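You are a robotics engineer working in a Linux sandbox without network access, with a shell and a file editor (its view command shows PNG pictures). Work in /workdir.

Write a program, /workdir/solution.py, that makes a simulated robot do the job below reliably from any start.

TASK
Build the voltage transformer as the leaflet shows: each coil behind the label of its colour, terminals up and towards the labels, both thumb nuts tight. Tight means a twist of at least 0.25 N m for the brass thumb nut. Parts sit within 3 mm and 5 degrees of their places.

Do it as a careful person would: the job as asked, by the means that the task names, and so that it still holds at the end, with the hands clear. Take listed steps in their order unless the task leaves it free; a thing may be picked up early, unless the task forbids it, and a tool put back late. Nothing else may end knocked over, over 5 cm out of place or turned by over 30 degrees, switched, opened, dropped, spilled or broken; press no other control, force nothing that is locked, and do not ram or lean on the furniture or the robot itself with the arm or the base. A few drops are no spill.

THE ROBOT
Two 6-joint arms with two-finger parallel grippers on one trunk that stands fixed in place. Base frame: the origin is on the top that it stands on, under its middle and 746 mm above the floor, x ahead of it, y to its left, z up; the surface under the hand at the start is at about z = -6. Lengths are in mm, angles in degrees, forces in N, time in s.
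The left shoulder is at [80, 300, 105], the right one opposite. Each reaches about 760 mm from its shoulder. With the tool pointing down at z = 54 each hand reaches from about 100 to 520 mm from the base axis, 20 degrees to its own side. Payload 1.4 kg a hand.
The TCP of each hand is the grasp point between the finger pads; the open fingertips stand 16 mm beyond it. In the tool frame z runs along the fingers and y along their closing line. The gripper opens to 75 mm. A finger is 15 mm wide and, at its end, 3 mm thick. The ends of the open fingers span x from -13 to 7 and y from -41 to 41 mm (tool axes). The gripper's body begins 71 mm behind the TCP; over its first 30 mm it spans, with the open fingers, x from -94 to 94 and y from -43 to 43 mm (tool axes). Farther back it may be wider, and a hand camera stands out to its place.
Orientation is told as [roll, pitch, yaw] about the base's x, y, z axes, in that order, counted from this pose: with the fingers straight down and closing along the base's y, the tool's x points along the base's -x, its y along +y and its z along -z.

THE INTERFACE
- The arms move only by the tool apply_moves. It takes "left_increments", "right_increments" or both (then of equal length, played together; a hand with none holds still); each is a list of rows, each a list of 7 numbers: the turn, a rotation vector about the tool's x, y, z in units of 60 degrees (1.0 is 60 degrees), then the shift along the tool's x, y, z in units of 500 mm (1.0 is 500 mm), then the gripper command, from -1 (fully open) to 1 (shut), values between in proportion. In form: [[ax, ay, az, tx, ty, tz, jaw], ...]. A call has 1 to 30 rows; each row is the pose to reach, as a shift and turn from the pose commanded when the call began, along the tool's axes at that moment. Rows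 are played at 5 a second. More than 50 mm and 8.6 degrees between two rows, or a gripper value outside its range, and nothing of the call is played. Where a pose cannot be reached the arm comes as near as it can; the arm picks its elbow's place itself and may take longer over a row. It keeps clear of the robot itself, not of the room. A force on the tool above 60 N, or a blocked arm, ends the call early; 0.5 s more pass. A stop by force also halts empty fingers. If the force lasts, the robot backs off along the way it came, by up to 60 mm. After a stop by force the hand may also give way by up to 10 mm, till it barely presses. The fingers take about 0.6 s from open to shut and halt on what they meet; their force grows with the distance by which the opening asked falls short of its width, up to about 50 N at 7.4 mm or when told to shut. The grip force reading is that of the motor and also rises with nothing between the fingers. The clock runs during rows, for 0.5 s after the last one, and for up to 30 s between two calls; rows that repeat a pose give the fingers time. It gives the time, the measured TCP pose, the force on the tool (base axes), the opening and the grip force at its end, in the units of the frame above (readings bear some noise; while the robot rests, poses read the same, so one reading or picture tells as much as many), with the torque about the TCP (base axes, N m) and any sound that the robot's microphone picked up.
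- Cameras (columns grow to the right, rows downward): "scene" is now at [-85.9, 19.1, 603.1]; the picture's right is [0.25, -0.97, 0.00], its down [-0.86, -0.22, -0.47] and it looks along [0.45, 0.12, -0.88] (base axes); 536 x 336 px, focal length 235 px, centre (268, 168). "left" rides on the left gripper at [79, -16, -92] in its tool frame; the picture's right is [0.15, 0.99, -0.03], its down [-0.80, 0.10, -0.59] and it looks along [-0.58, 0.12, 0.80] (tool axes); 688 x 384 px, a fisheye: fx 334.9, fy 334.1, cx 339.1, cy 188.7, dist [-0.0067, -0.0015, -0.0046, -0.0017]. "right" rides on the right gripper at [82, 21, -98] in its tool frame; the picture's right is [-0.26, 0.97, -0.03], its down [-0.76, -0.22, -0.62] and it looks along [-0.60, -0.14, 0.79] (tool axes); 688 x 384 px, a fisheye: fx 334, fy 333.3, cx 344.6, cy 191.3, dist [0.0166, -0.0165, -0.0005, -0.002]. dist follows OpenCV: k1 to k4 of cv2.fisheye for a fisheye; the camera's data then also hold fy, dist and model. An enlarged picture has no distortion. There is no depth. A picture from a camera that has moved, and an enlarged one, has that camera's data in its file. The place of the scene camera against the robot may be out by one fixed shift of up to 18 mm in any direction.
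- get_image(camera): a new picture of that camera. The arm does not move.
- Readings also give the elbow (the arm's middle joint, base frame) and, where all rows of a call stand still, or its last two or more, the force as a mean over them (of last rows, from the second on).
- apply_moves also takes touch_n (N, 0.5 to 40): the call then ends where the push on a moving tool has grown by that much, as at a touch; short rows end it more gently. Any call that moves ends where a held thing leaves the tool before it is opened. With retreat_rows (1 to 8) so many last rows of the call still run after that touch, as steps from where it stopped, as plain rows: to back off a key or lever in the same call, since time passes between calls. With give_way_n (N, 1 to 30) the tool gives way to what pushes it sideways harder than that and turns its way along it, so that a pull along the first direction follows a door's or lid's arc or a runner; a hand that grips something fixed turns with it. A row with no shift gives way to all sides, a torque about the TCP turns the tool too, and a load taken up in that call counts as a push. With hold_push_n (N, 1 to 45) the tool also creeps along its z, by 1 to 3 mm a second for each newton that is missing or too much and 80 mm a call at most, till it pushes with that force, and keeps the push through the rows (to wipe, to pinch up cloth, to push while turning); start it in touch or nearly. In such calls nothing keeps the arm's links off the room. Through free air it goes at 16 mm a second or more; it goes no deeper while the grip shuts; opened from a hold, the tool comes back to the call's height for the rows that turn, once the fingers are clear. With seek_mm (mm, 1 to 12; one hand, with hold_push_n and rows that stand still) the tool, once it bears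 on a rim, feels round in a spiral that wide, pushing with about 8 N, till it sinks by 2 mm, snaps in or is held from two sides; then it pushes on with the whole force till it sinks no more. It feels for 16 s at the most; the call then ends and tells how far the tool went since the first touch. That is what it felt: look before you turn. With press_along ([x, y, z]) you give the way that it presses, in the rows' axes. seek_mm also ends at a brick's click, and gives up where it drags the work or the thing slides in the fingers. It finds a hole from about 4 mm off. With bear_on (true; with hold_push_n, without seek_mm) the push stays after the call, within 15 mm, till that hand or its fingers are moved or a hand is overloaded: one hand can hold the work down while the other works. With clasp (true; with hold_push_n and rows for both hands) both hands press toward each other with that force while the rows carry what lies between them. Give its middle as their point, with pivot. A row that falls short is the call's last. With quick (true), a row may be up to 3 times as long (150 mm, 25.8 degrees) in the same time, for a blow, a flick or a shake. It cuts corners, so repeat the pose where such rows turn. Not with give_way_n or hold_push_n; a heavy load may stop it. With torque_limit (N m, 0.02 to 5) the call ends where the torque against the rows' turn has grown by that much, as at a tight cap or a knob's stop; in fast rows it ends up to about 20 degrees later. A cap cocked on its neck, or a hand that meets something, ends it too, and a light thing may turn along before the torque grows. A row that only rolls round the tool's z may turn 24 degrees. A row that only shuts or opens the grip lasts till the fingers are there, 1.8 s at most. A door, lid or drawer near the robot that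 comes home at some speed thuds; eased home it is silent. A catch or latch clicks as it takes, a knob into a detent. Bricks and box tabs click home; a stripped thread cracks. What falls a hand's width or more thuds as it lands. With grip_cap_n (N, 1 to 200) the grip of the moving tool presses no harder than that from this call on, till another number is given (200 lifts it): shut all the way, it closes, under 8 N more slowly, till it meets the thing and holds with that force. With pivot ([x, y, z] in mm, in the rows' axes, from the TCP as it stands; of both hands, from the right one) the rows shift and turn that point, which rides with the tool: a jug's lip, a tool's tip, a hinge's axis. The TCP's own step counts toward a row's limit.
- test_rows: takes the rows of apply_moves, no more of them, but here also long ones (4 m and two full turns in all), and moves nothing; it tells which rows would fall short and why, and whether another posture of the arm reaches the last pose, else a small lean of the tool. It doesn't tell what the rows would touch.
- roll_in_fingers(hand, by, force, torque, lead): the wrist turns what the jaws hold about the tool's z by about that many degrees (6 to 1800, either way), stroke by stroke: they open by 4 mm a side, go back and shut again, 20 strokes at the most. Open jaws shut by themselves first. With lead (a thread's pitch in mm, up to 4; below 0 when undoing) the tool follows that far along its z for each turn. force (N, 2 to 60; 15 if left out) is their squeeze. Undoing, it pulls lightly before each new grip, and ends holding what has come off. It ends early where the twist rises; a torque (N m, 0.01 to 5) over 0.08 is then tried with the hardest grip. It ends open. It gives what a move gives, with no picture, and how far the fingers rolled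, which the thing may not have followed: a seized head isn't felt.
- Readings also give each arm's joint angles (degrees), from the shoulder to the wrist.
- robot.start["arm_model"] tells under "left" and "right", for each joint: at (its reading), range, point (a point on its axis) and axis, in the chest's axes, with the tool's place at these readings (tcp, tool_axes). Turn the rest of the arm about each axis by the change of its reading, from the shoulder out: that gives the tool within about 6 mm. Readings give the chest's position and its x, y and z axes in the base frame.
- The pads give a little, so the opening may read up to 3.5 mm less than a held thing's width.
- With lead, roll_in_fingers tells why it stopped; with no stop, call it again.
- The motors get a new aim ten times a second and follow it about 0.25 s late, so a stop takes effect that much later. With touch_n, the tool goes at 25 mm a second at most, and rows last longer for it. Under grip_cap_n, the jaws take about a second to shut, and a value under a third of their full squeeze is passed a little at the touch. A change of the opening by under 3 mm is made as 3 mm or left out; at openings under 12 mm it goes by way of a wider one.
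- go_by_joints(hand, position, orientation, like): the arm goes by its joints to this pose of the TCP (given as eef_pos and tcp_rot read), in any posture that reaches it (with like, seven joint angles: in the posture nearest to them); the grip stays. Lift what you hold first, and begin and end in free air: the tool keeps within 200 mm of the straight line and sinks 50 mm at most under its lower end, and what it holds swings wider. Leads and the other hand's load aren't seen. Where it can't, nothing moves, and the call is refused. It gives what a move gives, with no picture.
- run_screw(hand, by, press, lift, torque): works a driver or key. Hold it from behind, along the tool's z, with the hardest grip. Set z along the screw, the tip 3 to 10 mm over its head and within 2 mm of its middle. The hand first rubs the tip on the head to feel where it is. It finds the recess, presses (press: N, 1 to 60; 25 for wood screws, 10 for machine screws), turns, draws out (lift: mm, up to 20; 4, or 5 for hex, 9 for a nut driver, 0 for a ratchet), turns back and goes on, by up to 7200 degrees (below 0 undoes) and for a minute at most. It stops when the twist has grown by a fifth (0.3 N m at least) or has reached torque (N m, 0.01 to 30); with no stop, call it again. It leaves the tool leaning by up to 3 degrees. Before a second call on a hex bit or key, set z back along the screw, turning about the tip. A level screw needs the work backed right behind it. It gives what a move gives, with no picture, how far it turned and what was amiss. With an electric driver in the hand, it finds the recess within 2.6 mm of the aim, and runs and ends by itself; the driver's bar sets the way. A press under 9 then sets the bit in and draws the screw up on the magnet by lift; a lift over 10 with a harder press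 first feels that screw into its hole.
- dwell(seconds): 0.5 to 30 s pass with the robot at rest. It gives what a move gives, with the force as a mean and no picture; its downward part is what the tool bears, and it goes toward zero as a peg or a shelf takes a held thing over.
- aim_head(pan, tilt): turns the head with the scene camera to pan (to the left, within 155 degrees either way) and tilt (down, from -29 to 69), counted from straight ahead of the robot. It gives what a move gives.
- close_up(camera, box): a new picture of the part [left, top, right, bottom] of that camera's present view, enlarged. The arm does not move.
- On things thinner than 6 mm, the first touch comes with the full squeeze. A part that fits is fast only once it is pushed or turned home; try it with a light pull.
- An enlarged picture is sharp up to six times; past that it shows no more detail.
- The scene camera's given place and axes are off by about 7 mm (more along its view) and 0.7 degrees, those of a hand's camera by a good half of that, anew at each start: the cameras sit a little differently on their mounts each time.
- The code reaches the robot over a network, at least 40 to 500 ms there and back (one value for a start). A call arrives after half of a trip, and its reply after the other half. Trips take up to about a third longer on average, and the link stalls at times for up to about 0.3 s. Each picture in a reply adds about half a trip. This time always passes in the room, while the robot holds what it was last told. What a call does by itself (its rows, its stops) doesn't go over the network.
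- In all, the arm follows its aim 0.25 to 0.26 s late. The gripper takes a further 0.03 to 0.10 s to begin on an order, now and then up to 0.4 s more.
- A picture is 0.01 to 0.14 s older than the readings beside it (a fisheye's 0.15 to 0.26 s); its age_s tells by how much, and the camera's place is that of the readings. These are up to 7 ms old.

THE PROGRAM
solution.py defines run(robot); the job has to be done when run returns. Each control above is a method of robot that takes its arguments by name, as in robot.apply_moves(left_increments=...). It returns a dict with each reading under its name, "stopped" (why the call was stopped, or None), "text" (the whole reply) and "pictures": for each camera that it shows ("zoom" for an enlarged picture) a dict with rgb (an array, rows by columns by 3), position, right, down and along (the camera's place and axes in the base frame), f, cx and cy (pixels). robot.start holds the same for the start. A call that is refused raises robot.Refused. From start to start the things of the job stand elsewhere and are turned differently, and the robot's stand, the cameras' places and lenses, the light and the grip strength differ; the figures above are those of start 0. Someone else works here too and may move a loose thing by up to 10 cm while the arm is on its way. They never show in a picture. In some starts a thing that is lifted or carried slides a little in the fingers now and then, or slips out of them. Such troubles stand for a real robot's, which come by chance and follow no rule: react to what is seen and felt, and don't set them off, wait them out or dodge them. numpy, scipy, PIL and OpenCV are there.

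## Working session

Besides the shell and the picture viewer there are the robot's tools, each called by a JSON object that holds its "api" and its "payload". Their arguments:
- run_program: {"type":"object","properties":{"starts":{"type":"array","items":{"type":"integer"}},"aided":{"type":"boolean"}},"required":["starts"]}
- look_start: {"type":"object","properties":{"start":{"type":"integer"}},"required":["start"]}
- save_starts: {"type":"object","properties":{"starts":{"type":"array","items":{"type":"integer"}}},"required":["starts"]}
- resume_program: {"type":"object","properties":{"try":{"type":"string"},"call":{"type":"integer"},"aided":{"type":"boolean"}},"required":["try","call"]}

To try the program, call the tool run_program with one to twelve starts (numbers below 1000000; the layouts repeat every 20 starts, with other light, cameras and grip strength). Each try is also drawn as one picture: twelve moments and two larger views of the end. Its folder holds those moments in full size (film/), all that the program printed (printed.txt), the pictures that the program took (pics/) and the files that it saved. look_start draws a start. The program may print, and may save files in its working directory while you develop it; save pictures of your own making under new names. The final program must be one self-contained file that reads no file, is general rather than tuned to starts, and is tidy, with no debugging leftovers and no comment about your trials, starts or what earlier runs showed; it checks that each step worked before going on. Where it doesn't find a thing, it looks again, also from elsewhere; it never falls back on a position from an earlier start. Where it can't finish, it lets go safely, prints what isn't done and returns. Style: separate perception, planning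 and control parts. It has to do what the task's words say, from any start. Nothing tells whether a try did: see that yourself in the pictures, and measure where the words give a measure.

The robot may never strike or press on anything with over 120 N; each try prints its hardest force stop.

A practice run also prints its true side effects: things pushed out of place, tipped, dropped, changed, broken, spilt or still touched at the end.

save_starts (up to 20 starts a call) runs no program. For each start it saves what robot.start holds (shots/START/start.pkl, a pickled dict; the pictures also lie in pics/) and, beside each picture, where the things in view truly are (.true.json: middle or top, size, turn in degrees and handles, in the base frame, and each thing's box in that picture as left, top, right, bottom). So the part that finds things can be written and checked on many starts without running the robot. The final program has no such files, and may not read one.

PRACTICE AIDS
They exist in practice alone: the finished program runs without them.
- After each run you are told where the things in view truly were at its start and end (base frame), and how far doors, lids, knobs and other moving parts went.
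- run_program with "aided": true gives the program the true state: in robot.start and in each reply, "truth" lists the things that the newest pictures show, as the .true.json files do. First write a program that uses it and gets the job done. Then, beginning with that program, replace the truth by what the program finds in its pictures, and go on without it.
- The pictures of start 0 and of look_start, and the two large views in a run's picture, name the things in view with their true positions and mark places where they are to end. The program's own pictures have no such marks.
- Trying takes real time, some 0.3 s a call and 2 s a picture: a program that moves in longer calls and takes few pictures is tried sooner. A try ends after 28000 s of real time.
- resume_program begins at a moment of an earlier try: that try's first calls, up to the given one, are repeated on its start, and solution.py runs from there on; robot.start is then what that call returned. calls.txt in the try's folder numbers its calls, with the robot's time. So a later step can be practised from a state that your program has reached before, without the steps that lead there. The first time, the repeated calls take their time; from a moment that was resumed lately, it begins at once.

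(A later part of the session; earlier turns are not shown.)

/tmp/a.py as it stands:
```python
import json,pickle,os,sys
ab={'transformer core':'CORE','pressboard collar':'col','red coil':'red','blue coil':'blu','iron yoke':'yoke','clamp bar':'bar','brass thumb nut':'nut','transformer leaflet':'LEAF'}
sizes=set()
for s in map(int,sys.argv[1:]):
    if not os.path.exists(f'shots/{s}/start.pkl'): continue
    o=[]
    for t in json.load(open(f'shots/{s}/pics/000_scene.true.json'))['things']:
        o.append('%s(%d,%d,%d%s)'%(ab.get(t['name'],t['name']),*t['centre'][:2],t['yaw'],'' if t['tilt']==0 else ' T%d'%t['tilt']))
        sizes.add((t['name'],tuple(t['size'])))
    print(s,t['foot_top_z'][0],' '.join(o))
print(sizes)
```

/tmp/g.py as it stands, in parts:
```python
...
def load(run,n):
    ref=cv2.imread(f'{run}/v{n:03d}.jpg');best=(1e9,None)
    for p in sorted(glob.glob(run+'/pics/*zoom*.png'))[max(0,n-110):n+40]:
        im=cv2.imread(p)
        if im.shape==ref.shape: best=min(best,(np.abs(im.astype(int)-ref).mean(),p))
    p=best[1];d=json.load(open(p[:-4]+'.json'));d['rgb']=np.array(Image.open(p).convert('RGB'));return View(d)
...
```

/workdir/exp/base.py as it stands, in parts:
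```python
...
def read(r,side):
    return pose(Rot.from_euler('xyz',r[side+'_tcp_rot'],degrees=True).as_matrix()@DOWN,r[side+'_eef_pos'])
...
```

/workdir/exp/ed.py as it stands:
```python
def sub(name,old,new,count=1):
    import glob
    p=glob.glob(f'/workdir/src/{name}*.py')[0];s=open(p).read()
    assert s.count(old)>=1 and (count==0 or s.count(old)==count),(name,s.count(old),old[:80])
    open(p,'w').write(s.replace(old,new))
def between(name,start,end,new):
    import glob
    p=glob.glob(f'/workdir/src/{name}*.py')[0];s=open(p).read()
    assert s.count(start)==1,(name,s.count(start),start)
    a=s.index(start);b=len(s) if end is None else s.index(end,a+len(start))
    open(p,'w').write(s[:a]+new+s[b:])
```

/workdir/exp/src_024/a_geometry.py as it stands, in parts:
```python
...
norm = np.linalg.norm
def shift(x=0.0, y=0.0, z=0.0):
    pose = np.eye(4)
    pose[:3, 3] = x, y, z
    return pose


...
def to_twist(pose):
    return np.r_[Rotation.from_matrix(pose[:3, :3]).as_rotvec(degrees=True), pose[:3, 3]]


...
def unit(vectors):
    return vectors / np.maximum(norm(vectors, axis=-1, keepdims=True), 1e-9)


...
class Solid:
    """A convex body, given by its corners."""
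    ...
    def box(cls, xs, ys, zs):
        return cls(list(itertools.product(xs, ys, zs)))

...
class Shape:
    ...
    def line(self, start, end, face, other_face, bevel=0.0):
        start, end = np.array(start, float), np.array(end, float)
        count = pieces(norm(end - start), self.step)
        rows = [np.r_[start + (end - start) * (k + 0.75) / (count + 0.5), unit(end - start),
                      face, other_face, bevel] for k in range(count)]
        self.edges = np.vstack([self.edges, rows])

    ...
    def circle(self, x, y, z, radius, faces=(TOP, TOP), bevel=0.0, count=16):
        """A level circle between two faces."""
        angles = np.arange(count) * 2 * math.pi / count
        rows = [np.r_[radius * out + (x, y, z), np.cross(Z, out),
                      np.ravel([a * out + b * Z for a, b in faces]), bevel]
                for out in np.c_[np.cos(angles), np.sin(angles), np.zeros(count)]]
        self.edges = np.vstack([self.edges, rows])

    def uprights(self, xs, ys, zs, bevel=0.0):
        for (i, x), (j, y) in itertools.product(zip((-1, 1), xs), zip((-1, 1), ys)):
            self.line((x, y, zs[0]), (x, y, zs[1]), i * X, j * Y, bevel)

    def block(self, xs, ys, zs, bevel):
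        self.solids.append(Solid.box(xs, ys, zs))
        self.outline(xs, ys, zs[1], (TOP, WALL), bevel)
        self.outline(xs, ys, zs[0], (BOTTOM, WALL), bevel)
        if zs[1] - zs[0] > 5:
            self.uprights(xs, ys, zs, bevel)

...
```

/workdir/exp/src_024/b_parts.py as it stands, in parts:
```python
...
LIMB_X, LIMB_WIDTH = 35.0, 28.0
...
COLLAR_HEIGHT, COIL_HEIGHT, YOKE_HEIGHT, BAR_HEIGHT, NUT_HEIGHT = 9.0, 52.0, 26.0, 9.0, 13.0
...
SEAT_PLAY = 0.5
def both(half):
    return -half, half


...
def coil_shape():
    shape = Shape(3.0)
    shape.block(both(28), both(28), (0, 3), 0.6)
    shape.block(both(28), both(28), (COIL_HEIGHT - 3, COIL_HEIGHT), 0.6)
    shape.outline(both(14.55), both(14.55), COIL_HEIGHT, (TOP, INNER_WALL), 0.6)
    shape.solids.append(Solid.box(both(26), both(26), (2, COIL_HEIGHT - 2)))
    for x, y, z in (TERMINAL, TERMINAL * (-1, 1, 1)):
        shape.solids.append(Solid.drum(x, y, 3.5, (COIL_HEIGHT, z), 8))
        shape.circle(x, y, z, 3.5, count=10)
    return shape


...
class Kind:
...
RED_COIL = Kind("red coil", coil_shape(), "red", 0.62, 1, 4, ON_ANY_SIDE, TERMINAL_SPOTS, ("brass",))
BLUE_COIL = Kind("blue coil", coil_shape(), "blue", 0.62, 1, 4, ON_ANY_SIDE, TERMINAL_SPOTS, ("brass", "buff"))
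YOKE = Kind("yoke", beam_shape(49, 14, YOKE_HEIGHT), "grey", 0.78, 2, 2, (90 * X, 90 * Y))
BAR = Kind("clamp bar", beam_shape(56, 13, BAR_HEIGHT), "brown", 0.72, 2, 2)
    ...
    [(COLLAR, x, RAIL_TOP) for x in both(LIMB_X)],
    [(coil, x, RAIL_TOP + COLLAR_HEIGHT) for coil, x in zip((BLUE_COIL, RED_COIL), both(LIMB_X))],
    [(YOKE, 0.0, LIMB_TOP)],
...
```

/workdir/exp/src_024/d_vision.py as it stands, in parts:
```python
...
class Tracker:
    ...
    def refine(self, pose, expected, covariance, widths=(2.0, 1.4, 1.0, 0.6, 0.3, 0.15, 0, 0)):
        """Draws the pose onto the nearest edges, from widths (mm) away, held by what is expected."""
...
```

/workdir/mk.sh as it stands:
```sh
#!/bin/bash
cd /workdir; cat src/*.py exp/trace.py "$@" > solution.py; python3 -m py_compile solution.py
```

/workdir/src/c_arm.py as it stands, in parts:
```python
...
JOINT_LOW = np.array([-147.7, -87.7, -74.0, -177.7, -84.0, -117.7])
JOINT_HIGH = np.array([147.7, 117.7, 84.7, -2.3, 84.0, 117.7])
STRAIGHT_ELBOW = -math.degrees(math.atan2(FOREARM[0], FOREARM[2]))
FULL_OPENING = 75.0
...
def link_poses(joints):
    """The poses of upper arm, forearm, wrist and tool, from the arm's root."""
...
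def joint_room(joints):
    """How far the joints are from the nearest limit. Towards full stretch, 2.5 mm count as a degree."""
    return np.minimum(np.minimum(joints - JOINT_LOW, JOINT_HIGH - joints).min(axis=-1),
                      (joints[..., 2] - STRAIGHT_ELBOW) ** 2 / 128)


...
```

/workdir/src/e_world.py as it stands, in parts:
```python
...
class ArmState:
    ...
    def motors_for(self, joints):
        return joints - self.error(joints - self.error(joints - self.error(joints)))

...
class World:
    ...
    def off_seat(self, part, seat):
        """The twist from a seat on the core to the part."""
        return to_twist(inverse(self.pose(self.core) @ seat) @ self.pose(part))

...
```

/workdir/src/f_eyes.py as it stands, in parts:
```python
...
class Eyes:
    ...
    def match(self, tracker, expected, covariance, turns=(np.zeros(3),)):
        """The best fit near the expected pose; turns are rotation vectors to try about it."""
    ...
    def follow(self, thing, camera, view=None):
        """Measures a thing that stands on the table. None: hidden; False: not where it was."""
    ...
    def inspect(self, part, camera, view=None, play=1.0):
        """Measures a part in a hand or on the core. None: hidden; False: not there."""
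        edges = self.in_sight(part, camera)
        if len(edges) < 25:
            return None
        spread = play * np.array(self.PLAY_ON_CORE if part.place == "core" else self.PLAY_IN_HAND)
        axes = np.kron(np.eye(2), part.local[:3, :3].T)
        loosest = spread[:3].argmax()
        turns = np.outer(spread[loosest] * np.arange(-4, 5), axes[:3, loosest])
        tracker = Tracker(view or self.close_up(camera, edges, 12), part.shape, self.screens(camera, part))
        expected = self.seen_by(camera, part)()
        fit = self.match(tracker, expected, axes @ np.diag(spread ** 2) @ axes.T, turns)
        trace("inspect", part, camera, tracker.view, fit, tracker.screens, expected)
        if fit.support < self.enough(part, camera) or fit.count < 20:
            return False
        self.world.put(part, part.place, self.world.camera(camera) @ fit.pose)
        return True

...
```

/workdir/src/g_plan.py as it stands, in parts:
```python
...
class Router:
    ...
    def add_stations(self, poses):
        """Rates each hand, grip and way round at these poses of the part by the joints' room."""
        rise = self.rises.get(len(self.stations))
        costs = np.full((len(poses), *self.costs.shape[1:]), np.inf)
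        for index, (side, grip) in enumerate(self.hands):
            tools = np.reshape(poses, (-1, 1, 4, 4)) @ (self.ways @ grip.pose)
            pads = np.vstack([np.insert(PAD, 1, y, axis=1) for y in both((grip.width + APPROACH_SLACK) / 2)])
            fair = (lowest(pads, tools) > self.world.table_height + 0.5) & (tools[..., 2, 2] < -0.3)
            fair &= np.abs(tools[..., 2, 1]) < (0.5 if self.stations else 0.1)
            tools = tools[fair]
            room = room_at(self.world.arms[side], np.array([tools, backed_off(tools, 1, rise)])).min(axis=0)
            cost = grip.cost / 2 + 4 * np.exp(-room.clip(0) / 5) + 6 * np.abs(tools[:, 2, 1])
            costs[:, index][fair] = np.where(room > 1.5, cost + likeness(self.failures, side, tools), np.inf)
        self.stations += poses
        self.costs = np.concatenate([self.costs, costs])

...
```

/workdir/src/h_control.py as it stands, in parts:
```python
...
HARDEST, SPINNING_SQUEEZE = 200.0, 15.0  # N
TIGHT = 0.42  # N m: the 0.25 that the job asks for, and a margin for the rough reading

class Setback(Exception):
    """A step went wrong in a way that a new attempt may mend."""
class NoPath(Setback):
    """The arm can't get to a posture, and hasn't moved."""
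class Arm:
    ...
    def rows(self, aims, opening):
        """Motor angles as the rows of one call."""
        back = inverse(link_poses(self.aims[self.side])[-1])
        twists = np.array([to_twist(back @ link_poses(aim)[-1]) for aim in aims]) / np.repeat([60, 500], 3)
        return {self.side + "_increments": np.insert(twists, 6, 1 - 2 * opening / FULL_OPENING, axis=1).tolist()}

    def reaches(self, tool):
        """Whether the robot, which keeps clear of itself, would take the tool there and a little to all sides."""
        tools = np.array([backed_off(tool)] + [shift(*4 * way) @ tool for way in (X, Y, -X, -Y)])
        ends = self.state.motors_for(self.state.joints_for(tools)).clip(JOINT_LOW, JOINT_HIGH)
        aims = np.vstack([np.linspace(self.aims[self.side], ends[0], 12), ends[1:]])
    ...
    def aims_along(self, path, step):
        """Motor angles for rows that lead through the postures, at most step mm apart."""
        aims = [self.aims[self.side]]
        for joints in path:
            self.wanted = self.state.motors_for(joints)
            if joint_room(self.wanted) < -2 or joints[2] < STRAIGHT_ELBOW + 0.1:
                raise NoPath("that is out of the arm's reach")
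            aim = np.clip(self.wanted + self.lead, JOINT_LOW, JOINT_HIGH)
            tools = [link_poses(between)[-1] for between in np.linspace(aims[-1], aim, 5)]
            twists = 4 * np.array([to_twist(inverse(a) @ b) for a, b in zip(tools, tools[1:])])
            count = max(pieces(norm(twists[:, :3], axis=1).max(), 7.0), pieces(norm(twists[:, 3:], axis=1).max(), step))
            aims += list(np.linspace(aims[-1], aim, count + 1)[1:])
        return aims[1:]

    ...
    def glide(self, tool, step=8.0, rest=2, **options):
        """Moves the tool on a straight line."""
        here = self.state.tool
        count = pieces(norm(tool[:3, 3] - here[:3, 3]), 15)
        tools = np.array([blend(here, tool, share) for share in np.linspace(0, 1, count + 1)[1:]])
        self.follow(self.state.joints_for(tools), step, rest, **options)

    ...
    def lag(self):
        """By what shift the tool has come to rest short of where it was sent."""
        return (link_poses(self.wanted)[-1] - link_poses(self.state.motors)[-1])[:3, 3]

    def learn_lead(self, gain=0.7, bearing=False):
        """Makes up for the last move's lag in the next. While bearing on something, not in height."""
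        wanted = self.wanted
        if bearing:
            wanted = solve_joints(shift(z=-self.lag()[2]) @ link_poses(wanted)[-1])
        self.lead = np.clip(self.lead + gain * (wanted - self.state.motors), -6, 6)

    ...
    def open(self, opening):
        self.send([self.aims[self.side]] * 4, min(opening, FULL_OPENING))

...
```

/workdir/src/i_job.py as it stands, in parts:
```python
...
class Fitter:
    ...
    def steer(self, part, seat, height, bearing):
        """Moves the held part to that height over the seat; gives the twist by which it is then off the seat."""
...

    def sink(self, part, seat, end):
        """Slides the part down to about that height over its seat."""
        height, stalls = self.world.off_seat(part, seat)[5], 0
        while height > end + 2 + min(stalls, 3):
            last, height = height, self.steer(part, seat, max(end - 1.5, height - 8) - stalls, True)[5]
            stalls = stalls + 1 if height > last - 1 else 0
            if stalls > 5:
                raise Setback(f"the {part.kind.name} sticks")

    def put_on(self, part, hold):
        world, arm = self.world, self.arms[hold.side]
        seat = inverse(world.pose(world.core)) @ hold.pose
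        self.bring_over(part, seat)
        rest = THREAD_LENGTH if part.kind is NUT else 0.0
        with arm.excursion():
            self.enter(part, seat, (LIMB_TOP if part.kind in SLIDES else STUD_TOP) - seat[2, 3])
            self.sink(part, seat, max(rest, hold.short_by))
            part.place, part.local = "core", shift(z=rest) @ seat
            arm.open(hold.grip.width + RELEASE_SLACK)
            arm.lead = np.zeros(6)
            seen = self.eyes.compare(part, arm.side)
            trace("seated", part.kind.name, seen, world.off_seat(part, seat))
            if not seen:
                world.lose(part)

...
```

```bash
cd /workdir && cat > /tmp/l.py <<'E'
import pickle,numpy as np,cv2
np.set_printoptions(precision=3,suppress=True,linewidth=160)
im=np.full((4*250,6*250,3),255,np.uint8)
i=0
for r in ('033_start3','033_start9'):
    d=pickle.load(open(f'runs/{r}/lash.bin','rb'))
    for part in (d[2:50],d[52:]):
        aim,m=part[:,0],part[:,2]
        e=(aim-m)[1:];want=aim[1:]-m[:-1]
        for j in range(6):
            ox,oy=125+250*j,125+250*i
            cv2.line(im,(ox-120,oy),(ox+120,oy),(180,180,180));cv2.line(im,(ox,oy-120),(ox,oy+120),(180,180,180))
            for t in (-1,1): cv2.line(im,(ox+60*t,oy-4),(ox+60*t,oy+4),(0,0,0));cv2.line(im,(ox-4,oy+60*t),(ox+4,oy+60*t),(0,0,0))
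            for x,y in zip(want[:,j],e[:,j]): cv2.circle(im,(int(ox+60*np.clip(x,-2,2)),int(oy-120*y)),2,(200,0,0),-1)
        i+=1
cv2.imwrite('/tmp/m.png',im)
E
python3 /tmp/l.py
```

```text
(no output)
```

View /tmp/m.png

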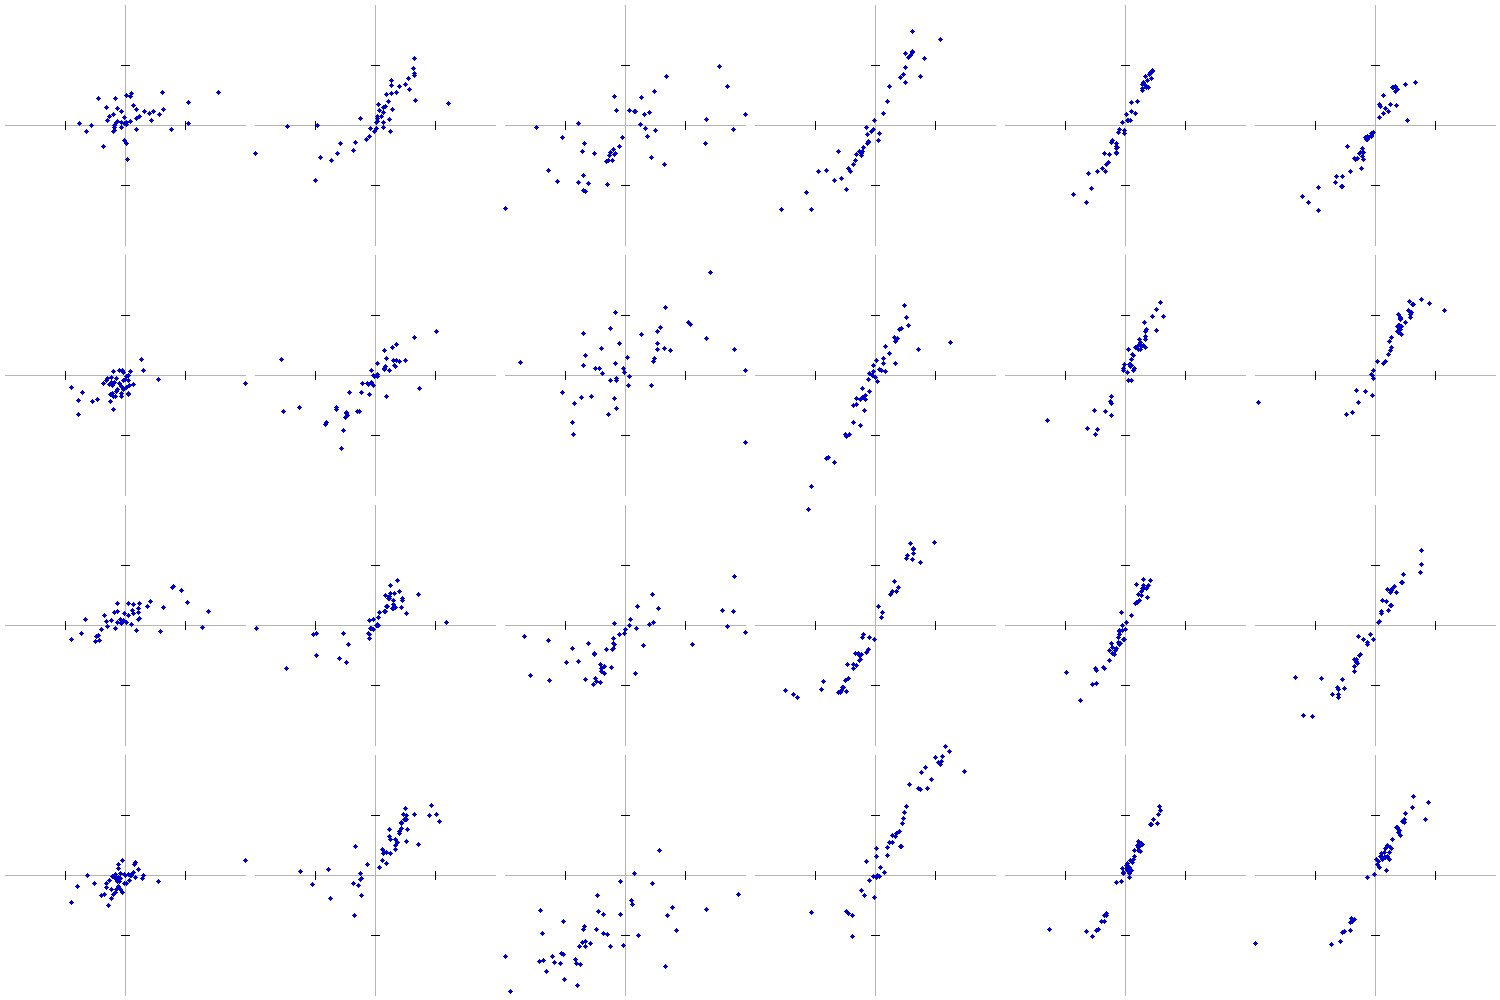

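```bash
cd /workdir && cat exp/lib.py | head -20; cat > /tmp/l.py <<'E'
import pickle,numpy as np,cv2,glob
exec(''.join(open(f).read() for f in sorted(glob.glob('src/[abc]*.py'))))
np.set_printoptions(precision=2,suppress=True,linewidth=160)
for r in ('033_start3','033_start9'):
    d=pickle.load(open(f'runs/{r}/lash.bin','rb'))
    for part in (d[2:50],d[52:]):
        aim,m=part[:,0],part[:,2]
        e=aim-m
        P=np.array([link_poses(a)[-1][:3,3] for a in aim]);M=np.array([link_poses(a)[-1][:3,3] for a in m])
        print('cart err mean',(P-M).mean(0),'sd',(P-M).std(0))
        c=np.corrcoef(e.T);print('corr 0-4 %.2f 0-5 %.2f 2-3 %.2f 1-3 %.2f 1-2 %.2f'%(c[0,4],c[0,5],c[2,3],c[1,3],c[1,2]))
        # play model fit
        out=[]
        for j in range(6):
            best=min((np.sqrt(np.mean((np.clip(m[:-1,j],aim[1:,j]-g-dd,aim[1:,j]-g+dd)-m[1:,j])**2)),g,dd) for g in np.arange(-1,1,.02) for dd in np.arange(0,1,.02))
            out.append(best)
        print(np.array(out).T)
E
python3 /tmp/l.py
```

```text
import sys,pickle,glob,time,os
for f in sorted(glob.glob('/workdir/src/*.py')): exec(compile(open(f).read(),f,'exec'))
np.set_printoptions(precision=2,suppress=True,linewidth=200,legacy="1.25")
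def dots(img,px,col=(255,0,255),r=14):
    for u,v in px:
        if abs(u)<5000 and abs(v)<5000: cv2.circle(img,(int(u*16),int(v*16)),r,col,-1,cv2.LINE_AA,4)
    return img
def tile(ims,cols,fn,size=None):
    h=max(i.shape[0] for i in ims);w=max(i.shape[1] for i in ims)
    W=np.zeros((h*((len(ims)+cols-1)//cols),w*cols,3),np.uint8)
    for k,i in enumerate(ims): W[k//cols*h:k//cols*h+i.shape[0],k%cols*w:k%cols*w+i.shape[1]]=i
    if size: W=cv2.resize(W,None,fx=size/W.shape[1],fy=size/W.shape[1],interpolation=cv2.INTER_AREA)
    cv2.imwrite(fn,W[...,::-1])
def true_pose(t): return shift(*t['centre'][:2],t['foot_top_z'][0])@turn(Z*t['yaw'])
cart err mean [0.44 0.54 0.25] sd [1.29 0.82 0.93]
corr 0-4 -0.37 0-5 -0.33 2-3 -0.59 1-3 0.49 1-2 -0.78
[[ 0.11  0.11  0.19  0.1   0.05  0.08]
 [ 0.06  0.08 -0.14  0.06 -0.04 -0.14]
 [ 0.04  0.26  0.2   0.54  0.5   0.4 ]]
cart err mean [ 0.01 -0.6   0.08] sd [1.26 0.77 1.27]
corr 0-4 -0.47 0-5 -0.60 2-3 -0.44 1-3 0.44 1-2 -0.77
[[ 0.08  0.12  0.25  0.09  0.07  0.06]
 [-0.08 -0.1   0.12 -0.6   0.04  0.16]
 [ 0.04  0.22  0.12  0.98  0.46  0.4 ]]
cart err mean [0.78 0.53 0.71] sd [1.64 0.8  0.92]
corr 0-4 -0.32 0-5 -0.49 2-3 -0.30 1-3 0.22 1-2 -0.76
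[[ 0.09  0.08  0.14  0.06  0.06  0.08]
 [ 0.06  0.   -0.16  0.02 -0.08 -0.02]
 [ 0.06  0.2   0.18  0.58  0.38  0.56]]
cart err mean [ 0.31 -0.15  0.58] sd [1.59 0.59 1.39]
corr 0-4 -0.58 0-5 -0.63 2-3 -0.32 1-3 0.36 1-2 -0.79
[[ 0.08  0.1   0.19  0.1   0.04  0.05]
 [-0.04  0.2  -0.48  0.3   0.02  0.  ]
 [ 0.04  0.26  0.18  0.66  0.5   0.58]]
```

```bash
cd /workdir && cat > /tmp/l.py <<'E'
import pickle,numpy as np,cv2,glob
exec(''.join(open(f).read() for f in sorted(glob.glob('src/[abc]*.py'))))
np.set_printoptions(precision=2,suppress=True,linewidth=160)
E0=[]
for r in ('033_start3','033_start9'):
    d=pickle.load(open(f'runs/{r}/lash.bin','rb'))
    for part in (d[2:50],d[52:]):
        aim,m=part[:,0],part[:,2]
        e=aim-m;E0.append(e)
        for j,o in ((0,(4,5)),(2,(1,3))):
            A=np.c_[np.ones(len(e)-1),e[:-1,j],np.diff(aim[:,j]),np.sign(np.diff(m[:,j])),e[1:,o[0]],e[1:,o[1]],e[:-1,o[0]],e[:-1,o[1]]]
            c=np.linalg.lstsq(A,e[1:,j],rcond=None)[0]
            print(j,c,'res %.3f of %.3f'%((A@c-e[1:,j]).std(),e[:,j].std()))
for j in range(6): print(j,np.corrcoef(E0[0][:,j],E0[2][:,j])[0,1].round(2),np.corrcoef(E0[1][:,j],E0[3][:,j])[0,1].round(2))
E
python3 /tmp/l.py
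```

```text
0 [ 0.04  0.45 -0.03 -0.05 -0.2  -0.23  0.01  0.36] res 0.085 of 0.117
2 [ 0.    0.59 -0.06 -0.05 -1.04 -0.4   0.6   0.31] res 0.120 of 0.264
0 [-0.01  0.42 -0.12 -0.02 -0.29 -0.39  0.28  0.28] res 0.054 of 0.091
2 [-0.01  0.45 -0.25 -0.04 -1.16 -0.55  0.54  0.49] res 0.110 of 0.279
0 [ 0.03  0.56 -0.07 -0.02 -0.44 -0.03  0.52  0.01] res 0.065 of 0.109
2 [-0.06  0.27 -0.06  0.01 -0.99 -0.35  0.2   0.36] res 0.097 of 0.210
0 [-0.    0.74 -0.05 -0.02 -0.14 -0.24  0.19  0.17] res 0.045 of 0.085
2 [-0.16  0.46  0.01 -0.09 -1.15 -0.19  0.62  0.18] res 0.115 of 0.251
0 -0.03 0.33
1 0.69 0.71
2 0.44 0.21
3 0.95 0.73
4 0.95 0.97
5 0.91 0.91
```

```bash
cd /workdir && cp -r src exp/src_032 && cat > /tmp/e.py <<'E'
import sys;sys.path.insert(0,'exp')
from ed import *
sub('h_','''        twists = np.array([to_twist(back @ link_poses(aim)[-1]) for aim in aims]) / np.repeat([60, 500], 3)
        return {self.side + "_increments": np.insert(twists, 6, 1 - 2 * opening / FULL_OPENING, axis=1).tolist()}
''','''        twists = np.array([to_twist(back @ link_poses(aim)[-1]) for aim in aims])
        for before, vector in zip(twists[:, :3], twists[1:, :3]):
            if norm(vector - before) > 180:
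                vector -= 360 * unit(vector)
        rows = np.insert(twists / np.repeat([60, 500], 3), 6, 1 - 2 * opening / FULL_OPENING, axis=1)
        return {self.side + "_increments": rows.tolist()}
''')
sub('h_','''            aim = np.clip(self.wanted + self.lead, JOINT_LOW, JOINT_HIGH)
''','''            push = STICTION * np.tanh((self.wanted - self.state.motors) / 0.15)
            aim = np.clip(self.wanted + self.lead + push, JOINT_LOW, JOINT_HIGH)
''')
sub('h_','''TIGHT = 0.42''','''STICTION = np.array([0.03, 0.2, 0.15, 0.55, 0.42, 0.42])  # how far a command has to lead to move each joint
TIGHT = 0.42''')
E
python3 /tmp/e.py; cat > exp/t15.py <<'E'
def _run(robot):
    global STICTION
    f=Fitter(robot);a=f.arms['right'];rng=np.random.default_rng(1);S=STICTION.copy();out=[]
    for base in ([10,0,-10,-20,10,20.],[25,-10,5,-25,-15,-30.]):
        a.follow([np.array(base)]);T=a.state.tool
        for name,scale in (('0',0),('.6',.6),('1',1),('w',np.array([0,0,0,1,1,1.]))):
            STICTION=S*scale;its=[];dev=[]
            for k in range(7):
                C=shift(*rng.normal(0,1.5,2))@T
                a.glide(shift(z=6)@C);a.learn_lead(.6)
                for i in range(10):
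                    a.glide(shift(z=2)@C);a.learn_lead(.6)
                    if norm(a.lag()[:2])<.45+.12*i: break
                its.append(i+1)
                a.glide(shift(z=-1.5)@C,2);a.learn_lead(.6);dev.append(a.lag())
            dev=np.array(dev)
            out.append('%s its %.1f dev %.2f z %.2f'%(name,np.mean(its),np.sqrt((dev[:,:2]**2).sum(1).mean()),dev[:,2].mean()))
    print('\n'.join(out))
def quiet(): pass
E
./mk.sh exp/t15.py
```

```text
(no output)
```

{"api": "run_program", "payload": {"starts": [3,9,14], "aided": true}}

```text
start 3: the program ran to its end; ended at 336 s after 272 calls; force stops 0; side effects: none; picture: runs/034_start3/film.png
truly, at the start (base frame, mm): transformer core middle [296.0, -214.0, 75.0], turned -49.0 degrees; pressboard collar middle [154.0, 54.0, 4.0], turned 117.0 degrees; red coil middle [534.0, -231.0, 31.0], turned 8.0 degrees; pressboard collar middle [253.0, -337.0, 4.0], turned -157.0 degrees; blue coil middle [240.0, -24.0, 31.0], turned -17.0 degrees; iron yoke middle [436.0, -131.0, 13.0], turned -9.0 degrees; clamp bar middle [427.0, -397.0, 4.0], turned 129.0 degrees; brass thumb nut middle [75.0, -87.0, 6.0], turned -101.0 degrees; brass thumb nut middle [585.0, -396.0, 6.0], turned 55.0 degrees; transformer leaflet middle [526.0, -7.0, 132.0], turned -39.0 degrees
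truly, at the end (base frame, mm): transformer core middle [296.0, -214.0, 75.0], turned -49.0 degrees; pressboard collar middle [154.0, 54.0, 4.0], turned 117.0 degrees; red coil middle [534.0, -231.0, 31.0], turned 8.0 degrees; pressboard collar middle [253.0, -337.0, 4.0], turned -157.0 degrees; blue coil middle [240.0, -24.0, 31.0], turned -17.0 degrees; iron yoke middle [436.0, -131.0, 13.0], turned -9.0 degrees; clamp bar middle [427.0, -397.0, 4.0], turned 129.0 degrees; brass thumb nut middle [75.0, -87.0, 6.0], turned -101.0 degrees; brass thumb nut middle [585.0, -396.0, 6.0], turned 55.0 degrees; transformer leaflet middle [526.0, -7.0, 132.0], turned -39.0 degrees
0 its 4.6 dev 1.80 z 0.38
.6 its 2.7 dev 0.89 z 0.44
1 its 2.3 dev 0.62 z -0.40
w its 2.3 dev 1.07 z 0.05
0 its 3.7 dev 1.81 z 0.44
.6 its 2.6 dev 0.96 z -0.68
1 its 2.1 dev 0.85 z 0.05
w its 2.3 dev 0.90 z 0.34

start 9: the program ran to its end; ended at 352 s after 287 calls; force stops 0; side effects: none; picture: runs/034_start9/film.png
truly, at the start (base frame, mm): transformer core middle [385.0, -202.0, 71.0], turned -39.0 degrees; pressboard collar middle [454.0, -112.0, 0.0], turned 91.0 degrees; red coil middle [174.0, -83.0, 27.0], turned 8.0 degrees; pressboard collar middle [282.0, -447.0, 0.0], turned -103.0 degrees; blue coil middle [491.0, -319.0, 27.0], turned -11.0 degrees; iron yoke middle [227.0, -278.0, 9.0], turned 12.0 degrees; clamp bar middle [686.0, -213.0, 0.0], turned -134.0 degrees; brass thumb nut middle [247.0, 51.0, 2.0], turned -40.0 degrees; brass thumb nut middle [579.0, -155.0, 2.0], turned 8.0 degrees; transformer leaflet middle [530.0, 54.0, 128.0], turned -39.0 degrees
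truly, at the end (base frame, mm): transformer core middle [385.0, -202.0, 71.0], turned -39.0 degrees; pressboard collar middle [454.0, -112.0, 0.0], turned 91.0 degrees; red coil middle [174.0, -83.0, 27.0], turned 8.0 degrees; pressboard collar middle [282.0, -447.0, 0.0], turned -103.0 degrees; blue coil middle [491.0, -319.0, 27.0], turned -11.0 degrees; iron yoke middle [227.0, -278.0, 9.0], turned 12.0 degrees; clamp bar middle [686.0, -213.0, 0.0], turned -134.0 degrees; brass thumb nut middle [247.0, 51.0, 2.0], turned -40.0 degrees; brass thumb nut middle [579.0, -155.0, 2.0], turned 8.0 degrees; transformer leaflet middle [530.0, 54.0, 128.0], turned -39.0 degrees
0 its 3.4 dev 2.39 z 0.93
.6 its 3.4 dev 1.21 z -0.46
1 its 2.7 dev 0.84 z 0.33
w its 2.3 dev 0.99 z 0.17
0 its 4.0 dev 1.49 z 0.02
.6 its 3.3 dev 1.62 z -0.07
1 its 2.7 dev 0.77 z 0.38
w its 2.9 dev 0.84 z -0.14

start 14: the program ran to its end; ended at 378 s after 251 calls; force stops 0; side effects: none; picture: runs/034_start14/film.png
truly, at the start (base frame, mm): transformer core middle [381.0, 43.0, 70.0], turned -154.0 degrees; pressboard collar middle [564.0, 173.0, 0.0], turned 26.0 degrees; red coil middle [175.0, 51.0, 26.0], turned -112.0 degrees; pressboard collar middle [245.0, -69.0, 0.0], turned -20.0 degrees; blue coil middle [454.0, 296.0, 26.0], turned -5.0 degrees; iron yoke middle [201.0, 271.0, 8.0], turned -61.0 degrees; clamp bar middle [86.0, -163.0, 0.0], turned -35.0 degrees; brass thumb nut middle [608.0, 405.0, 2.0], turned 13.0 degrees; brass thumb nut middle [94.0, -54.0, 2.0], turned -68.0 degrees; transformer leaflet middle [536.0, -83.0, 128.0], turned -133.0 degrees
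truly, at the end (base frame, mm): transformer core middle [381.0, 43.0, 70.0], turned -154.0 degrees; pressboard collar middle [564.0, 173.0, 0.0], turned 26.0 degrees; red coil middle [175.0, 51.0, 26.0], turned -112.0 degrees; pressboard collar middle [245.0, -69.0, 0.0], turned -20.0 degrees; blue coil middle [454.0, 296.0, 26.0], turned -5.0 degrees; iron yoke middle [201.0, 271.0, 8.0], turned -61.0 degrees; clamp bar middle [86.0, -163.0, 0.0], turned -35.0 degrees; brass thumb nut middle [608.0, 405.0, 2.0], turned 13.0 degrees; brass thumb nut middle [94.0, -54.0, 2.0], turned -68.0 degrees; transformer leaflet middle [539.0, -83.0, 128.0], turned -132.0 degrees
0 its 3.0 dev 1.60 z 0.67
.6 its 2.4 dev 1.18 z 0.07
1 its 2.1 dev 0.66 z 0.03
w its 1.9 dev 1.04 z 0.40
0 its 3.4 dev 1.73 z 0.26
.6 its 2.9 dev 0.67 z -0.24
1 its 1.7 dev 0.45 z -0.10
w its 2.1 dev 1.06 z 0.04
```

```bash
cd /workdir && cat > /tmp/e.py <<'E'
import sys;sys.path.insert(0,'exp')
from ed import *
between('h_','''        aims = [self.aims[self.side]]
        for joints in path:''','''            tools = [link_poses(between)''','''        aims, self.wanted, flank = [self.aims[self.side]], self.state.motors, 0.0
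        for joints in path:
            before, self.wanted = self.wanted, self.state.motors_for(joints)
            if joint_room(self.wanted) < -2 or joints[2] < STRAIGHT_ELBOW + 0.1:
                raise NoPath("that is out of the arm's reach")
            flank = np.clip(flank + (self.wanted - before) / 0.2, -1, 1)
            aim = np.clip(self.wanted + self.lead + flank * STICTION, JOINT_LOW, JOINT_HIGH)
''')
sub('g_','''            costs[:, index][fair] = np.where(''','''            if not self.stations and self.part.kind in COILS:  # from low down, it hides the core from the hand
                cost += 0.7 * (np.degrees(np.arcsin(-tools[:, 2, 0])) - 40).clip(0)
            costs[:, index][fair] = np.where(''')
sub('b_','''YOKE = Kind(''','''COILS = (BLUE_COIL, RED_COIL)
YOKE = Kind(''')
sub('b_','zip((BLUE_COIL, RED_COIL), both(LIMB_X))','zip(COILS, both(LIMB_X))')
sub('b_','''    shape.block(both(28), both(28), (0, 3), 0.6)
    shape.block(both(28), both(28), (COIL_HEIGHT - 3, COIL_HEIGHT), 0.6)
''','''    for flange in (0, COIL_HEIGHT - 3):
        shape.block(both(28), both(28), (flange, flange + 3), 0.6)
        for z in flange + np.array([0.5, 1.1, 1.7]):
            shape.uprights(both(28), both(28), (z, z + 0.8), 0.6)
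''')
sub('b_','''    shape.solids.append(Solid.box(both(26), both(26), (2, COIL_HEIGHT - 2)))
''','''    shape.solids.append(Solid([corner for x, y in ((25.5, 23), (23, 25.5))
                               for corner in itertools.product(both(x), both(y), (2, COIL_HEIGHT - 2))]))
''')
sub('f_','''        fit = self.match(tracker, expected, axes @ np.diag(spread ** 2) @ axes.T, turns)
''','''        covariance = axes @ np.diag(spread ** 2) @ axes.T
        fit = self.match(tracker, expected, covariance, turns)
        for pose in [shift(*depth * unit(fit.pose[:3, 3])) @ fit.pose for depth in both(3)]:
            rival = tracker.refine(pose, expected, covariance, (0.6, 0.3, 0.15, 0, 0))
            if rival.support > fit.support + 0.02:
                fit = rival
''')
between('i_','''    def sink(self, part, seat, end):''','''    def put_on(''','''    def sink(self, part, seat, end):
        """Slides the part down to about that height over its seat. As it is guided, what it seems
        to be off by beyond its play is the camera's error."""
        off, stalls = self.world.off_seat(part, seat), 0
        while off[5] > end + 2 + min(stalls, 3):
            height, error = off[5], off[3:5] - off[3:5].clip(*both(SEAT_PLAY))
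            off = self.steer(part, seat @ shift(*error), max(end - 1.5, height - 8) - stalls, True)
            off[3:5] += error
            stalls = stalls + 1 if off[5] > height - 1 else 0
            if stalls > 5:
                raise Setback(f"the {part.kind.name} sticks")

''')
E
python3 /tmp/e.py; ./mk.sh; python3 /tmp/a.py 0 1 2 4 6 7 8 11 18 | cut -c1-200; ls exp; cat exp/findpic.py
```

```text
0 -6.0 CORE(281,62,142) col(575,327,-91) red(143,-97,-111) col(87,101,-153) blu(454,105,-15) yoke(441,237,-80) bar(-2,163,-172) nut(330,165,63) nut(55,-106,36) LEAF(482,-98,-141)
1 -8.0 CORE(180,-166,85) col(283,148,-67) red(430,58,-110) col(382,-49,175) blu(424,-181,110) yoke(91,-67,97) bar(540,-415,-34) nut(413,225,-115) nut(290,-372,41) LEAF(590,-112,-88)
2 0.0 CORE(405,-216,10) col(209,-292,-168) red(521,-313,-56) col(587,-426,-135) blu(318,-88,148) yoke(148,-149,63) bar(389,-514,-141) nut(87,14,77) nut(688,-352,-53) LEAF(576,-68,-47)
4 -4.0 CORE(206,213,74) col(393,-173,-73) red(390,243,165) col(267,-115,31) blu(454,-29,-98) yoke(364,94,44) bar(141,-186,-57) nut(330,486,75) nut(422,85,132) LEAF(618,54,-100)
6 -5.0 CORE(215,43,2) col(170,185,156) red(320,159,-118) col(391,38,-158) blu(329,-185,-91) yoke(418,290,67) bar(223,-265,122) nut(222,271,139) nut(292,-375,-21) LEAF(607,103,-90)
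7 -4.0 CORE(150,91,85) col(342,169,-12) red(299,268,174) col(287,-270,-47) blu(349,60,-75) yoke(320,360,-4) bar(337,-90,-82) nut(277,441,110) nut(300,-203,-67) LEAF(553,135,-91)
8 -3.0 CORE(368,-202,144) col(243,70,51) red(496,-371,-22) col(419,-579,51) blu(202,-103,-61) yoke(350,-2,97) bar(672,-408,-166) nut(93,16,-124) nut(570,-539,90) LEAF(573,-10,-47)
11 -10.0 CORE(204,51,87) col(454,409,-152) red(336,148,51) col(153,-134,-65) blu(371,-184,-138) yoke(465,133,60) bar(229,-395,147) nut(303,284,-5) nut(371,-254,-30) LEAF(602,-15,-94)
18 -10.0 CORE(296,215,-177) col(199,354,-34) red(291,47,-91) col(379,-14,156) blu(455,204,-106) yoke(365,488,-83) bar(199,-173,-4) nut(490,376,-38) nut(291,-125,163) LEAF(637,232,-99)
{('transformer core', (190.0, 110.0, 150.0)), ('brass thumb nut', (26.0, 26.0, 13.0)), ('red coil', (56.0, 56.0, 62.0)), ('iron yoke', (98.0, 28.0, 26.0)), ('blue coil', (56.0, 56.0, 62.0)), ('transfo
base.py
cal.py
dims.py
dims2.py
e1.py
e2.py
e3.py
e4.py
e5.py
e6.py
e7.py
ed.py
fakeworld.py
findpic.py
lash.py
lib.py
log.sh
offline_leaflet.py
offline_route.py
offline_search.py
res.sh
seatdiag.py
selfgap.py
sheet.py
src_024
src_032
stats.py
t1.py
t10.py
t11.py
t12.py
t13.py
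t14.py
t15.py
t2.py
t3.py
t4.py
t5.py
t6.py
t7.py
t8.py
t9.py
trace.py
import glob,cv2,json,numpy as np
def findpic(run,n):
    v=cv2.imread(f'/workdir/runs/{run}/v{n:03d}.jpg');best=(1e9,None)
    for f in glob.glob(f'/workdir/runs/{run}/pics/*zoom.png'):
        i=cv2.imread(f)
        if i.shape==v.shape: best=min(best,(np.abs(i[::4,::4].astype(int)-v[::4,::4]).mean(),f))
    p=json.load(open(best[1][:-4]+'.json'));p['rgb']=cv2.imread(best[1])[...,::-1];p['file']=best
    return p
```

```bash
cd /workdir && cat exp/offline_search.py | head -40; ls shots
```

```text
exec(open('/workdir/exp/lib.py').read());exec(open('/workdir/exp/trace.py').read())
os.makedirs('/tmp/v',exist_ok=True);_DIR[0]='/tmp/v'
class Fake:
    def __init__(s,log):
        s.start=log['start'];T=log['tiles'][4];s.T=T
        s.big=np.vstack([np.hstack([T[j*4+i]['rgb'] for i in range(4)]) for j in range(4)])
    def get_image(s,camera): return s.start
    def close_up(s,camera,box):
        P=dict(s.start['pictures']['scene']);l,t,r,b=box
        k=min(536/(r-l),336/(b-t));cx,cy=(l+r)/2,(t+b)/2
        M=np.array([[4/k,0,4*cx-(268-.5)*4/k-.5],[0,4/k,4*cy-(168-.5)*4/k-.5]])
        P['rgb']=cv2.warpAffine(s.big,M,(536,336),flags=cv2.INTER_LINEAR|cv2.WARP_INVERSE_MAP)
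        P['cx']=268+(P['cx']-cx)*k;P['cy']=168+(P['cy']-cy)*k;P['f']*=k
        return {'pictures':{'zoom':P}}
for run in sys.argv[1:]:
    log=pickle.load(open(run+'/log.pkl','rb'));rb=Fake(log);w=World(rb.start);e=Eyes(rb,w);t=time.time()
    e.search('scene');o=[]
    for th in w.things:
        if not th.place: o.append('MISSING '+th.kind.name);continue
        P=w.pose(th);tt=min((t for t in rb.start['truth'] if th.kind.name in t['name']),key=lambda t:norm(P[:2,3]-t['centre'][:2]))
        m=360/th.kind.symmetry;o.append('%s(%.0f,%.0f,%.0f)'%(th.kind.name[-4:],*(P[:2,3]-tt['centre'][:2]),(heading(P[:3,0])-tt['yaw']+m/2)%m-m/2))
    print('==',run[5:],'%.1fs'%(time.time()-t),w.red_side,' '.join(o))
    if w.things[0].place:
        P=w.pose(w.things[0]);w.things[0].place=None;print('AGAIN');e.identify(w.things[0],'scene',[P],25)
0
1
10
11
12
13
14
15
16
18
19
2
20
21
22
23
24
25
26
27
28
29
3
30
31
32
33
34
36
38
39
4
5
52
6
7
8
9
```

{"api": "run_program", "payload": {"starts": [40,41,42,44,46,47,48,51,58,56], "aided": true}}

```text
start 40: the program ran to its end; ended at 1226 s after 805 calls; force stops 0; side effects: none; picture: runs/035_start40/film.png
truly, at the start (base frame, mm): transformer core middle [281.0, 62.0, 69.0], turned 142.0 degrees; pressboard collar middle [575.0, 327.0, -1.0], turned -91.0 degrees; red coil middle [143.0, -97.0, 25.0], turned -111.0 degrees; pressboard collar middle [87.0, 101.0, -1.0], turned -153.0 degrees; blue coil middle [454.0, 105.0, 25.0], turned -15.0 degrees; iron yoke middle [441.0, 237.0, 7.0], turned -80.0 degrees; clamp bar middle [-2.0, 163.0, -1.0], turned -172.0 degrees; brass thumb nut middle [330.0, 165.0, 1.0], turned 63.0 degrees; brass thumb nut middle [55.0, -106.0, 1.0], turned 36.0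 degrees; transformer leaflet middle [482.0, -98.0, 127.0], turned -141.0 degrees
truly, at the end (base frame, mm): transformer core middle [281.0, 62.0, 69.0], turned 142.0 degrees; pressboard collar middle [254.0, 84.0, 38.0], turned -129.0 degrees; red coil middle [309.0, 41.0, 73.0], turned 141.0 degrees; pressboard collar middle [309.0, 40.0, 38.0], turned 52.0 degrees; blue coil middle [254.0, 84.0, 73.0], turned 142.0 degrees; iron yoke middle [281.0, 62.0, 109.0], turned -38.0 degrees; clamp bar middle [281.0, 62.0, 127.0], turned -38.0 degrees; brass thumb nut middle [253.0, 84.0, 138.0], turned 15.0 degrees; brass thumb nut middle [308.0, 41.0, 138.0], turned -69.0 degrees; transformer leaflet middle [482.0, -98.0, 127.0], turned -141.0 degrees
                                                                                                                                                                                                                                                                                                                                                                                                                                                                                                                                                                                                                                                                                                                                                                                                                                                                                                                                                                                                                                                                                                                                                                                                                                                                                                                                                                                                                                                                                                                                                                                                                                                                                                 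                                                                                                                                                                                                                                                                                                                                                                                                                                                                                                                                                                                                                                                                                                                                                                                                                                                                                                 .

start 41: the program ran to its end; ended at 1480 s after 759 calls; force stops 0; side effects: none; picture: runs/035_start41/film.png
truly, at the start (base frame, mm): transformer core middle [180.0, -166.0, 67.0], turned 85.0 degrees; pressboard collar middle [283.0, 148.0, -4.0], turned -67.0 degrees; red coil middle [430.0, 58.0, 23.0], turned -110.0 degrees; pressboard collar middle [382.0, -49.0, -4.0], turned 175.0 degrees; blue coil middle [424.0, -181.0, 23.0], turned 110.0 degrees; iron yoke middle [91.0, -67.0, 5.0], turned 97.0 degrees; clamp bar middle [540.0, -415.0, -4.0], turned -34.0 degrees; brass thumb nut middle [413.0, 225.0, -2.0], turned -115.0 degrees; brass thumb nut middle [290.0, -372.0, -2.0], turned 41.0 degrees; transformer leaflet middle [590.0, -112.0, 124.0], turned -88.0 degrees
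truly, at the end (base frame, mm): transformer core middle [178.0, -165.0, 67.0], turned 84.0 degrees; pressboard collar middle [175.0, -200.0, 35.0], turned -6.0 degrees; red coil middle [175.0, -200.0, 71.0], turned 84.0 degrees; pressboard collar middle [182.0, -130.0, 35.0], turned 84.0 degrees; blue coil middle [182.0, -130.0, 71.0], turned 84.0 degrees; iron yoke middle [178.0, -166.0, 107.0], turned 84.0 degrees; clamp bar middle [179.0, -165.0, 124.0], turned 84.0 degrees; brass thumb nut middle [182.0, -130.0, 135.0], turned 175.0 degrees; brass thumb nut middle [174.0, -200.0, 135.0], turned -37.0 degrees
                                                                                                                                                                                                                                                                                                                                                                                                                                                                                                                                                                                                                                                                                                                                                                                                                                                                                                                                                                                                                                                                                                                                                                                                                                                                                                                                                                                                                                                                                                                                                                                                                                                                                                                                                                                                                                                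                                                                                                                                                                                                                                                                                                                                                                                                                                                                                                                                                                                                                                                                                                                                                  .

start 42: the program ran to its end; ended at 1317 s after 777 calls; force stops 0; side effects: none; picture: runs/035_start42/film.png
truly, at the start (base frame, mm): transformer core middle [405.0, -216.0, 75.0], turned 10.0 degrees; pressboard collar middle [209.0, -292.0, 4.0], turned -168.0 degrees; red coil middle [521.0, -313.0, 31.0], turned -56.0 degrees; pressboard collar middle [587.0, -426.0, 4.0], turned -135.0 degrees; blue coil middle [318.0, -88.0, 31.0], turned 148.0 degrees; iron yoke middle [148.0, -149.0, 13.0], turned 63.0 degrees; clamp bar middle [389.0, -514.0, 4.0], turned -141.0 degrees; brass thumb nut middle [87.0, 14.0, 6.0], turned 77.0 degrees; brass thumb nut middle [688.0, -352.0, 6.0], turned -53.0 degrees; transformer leaflet middle [576.0, -68.0, 132.0], turned -47.0 degrees
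truly, at the end (base frame, mm): transformer core middle [405.0, -216.0, 75.0], turned 10.0 degrees; pressboard collar middle [371.0, -222.0, 43.0], turned -80.0 degrees; red coil middle [371.0, -222.0, 79.0], turned 10.0 degrees; pressboard collar middle [439.0, -211.0, 43.0], turned -171.0 degrees; blue coil middle [440.0, -211.0, 79.0], turned 10.0 degrees; iron yoke middle [405.0, -216.0, 115.0], turned 10.0 degrees; clamp bar middle [406.0, -216.0, 132.0], turned -170.0 degrees; brass thumb nut middle [371.0, -222.0, 143.0], turned -71.0 degrees; brass thumb nut middle [440.0, -210.0, 143.0], turned -63.0 degrees
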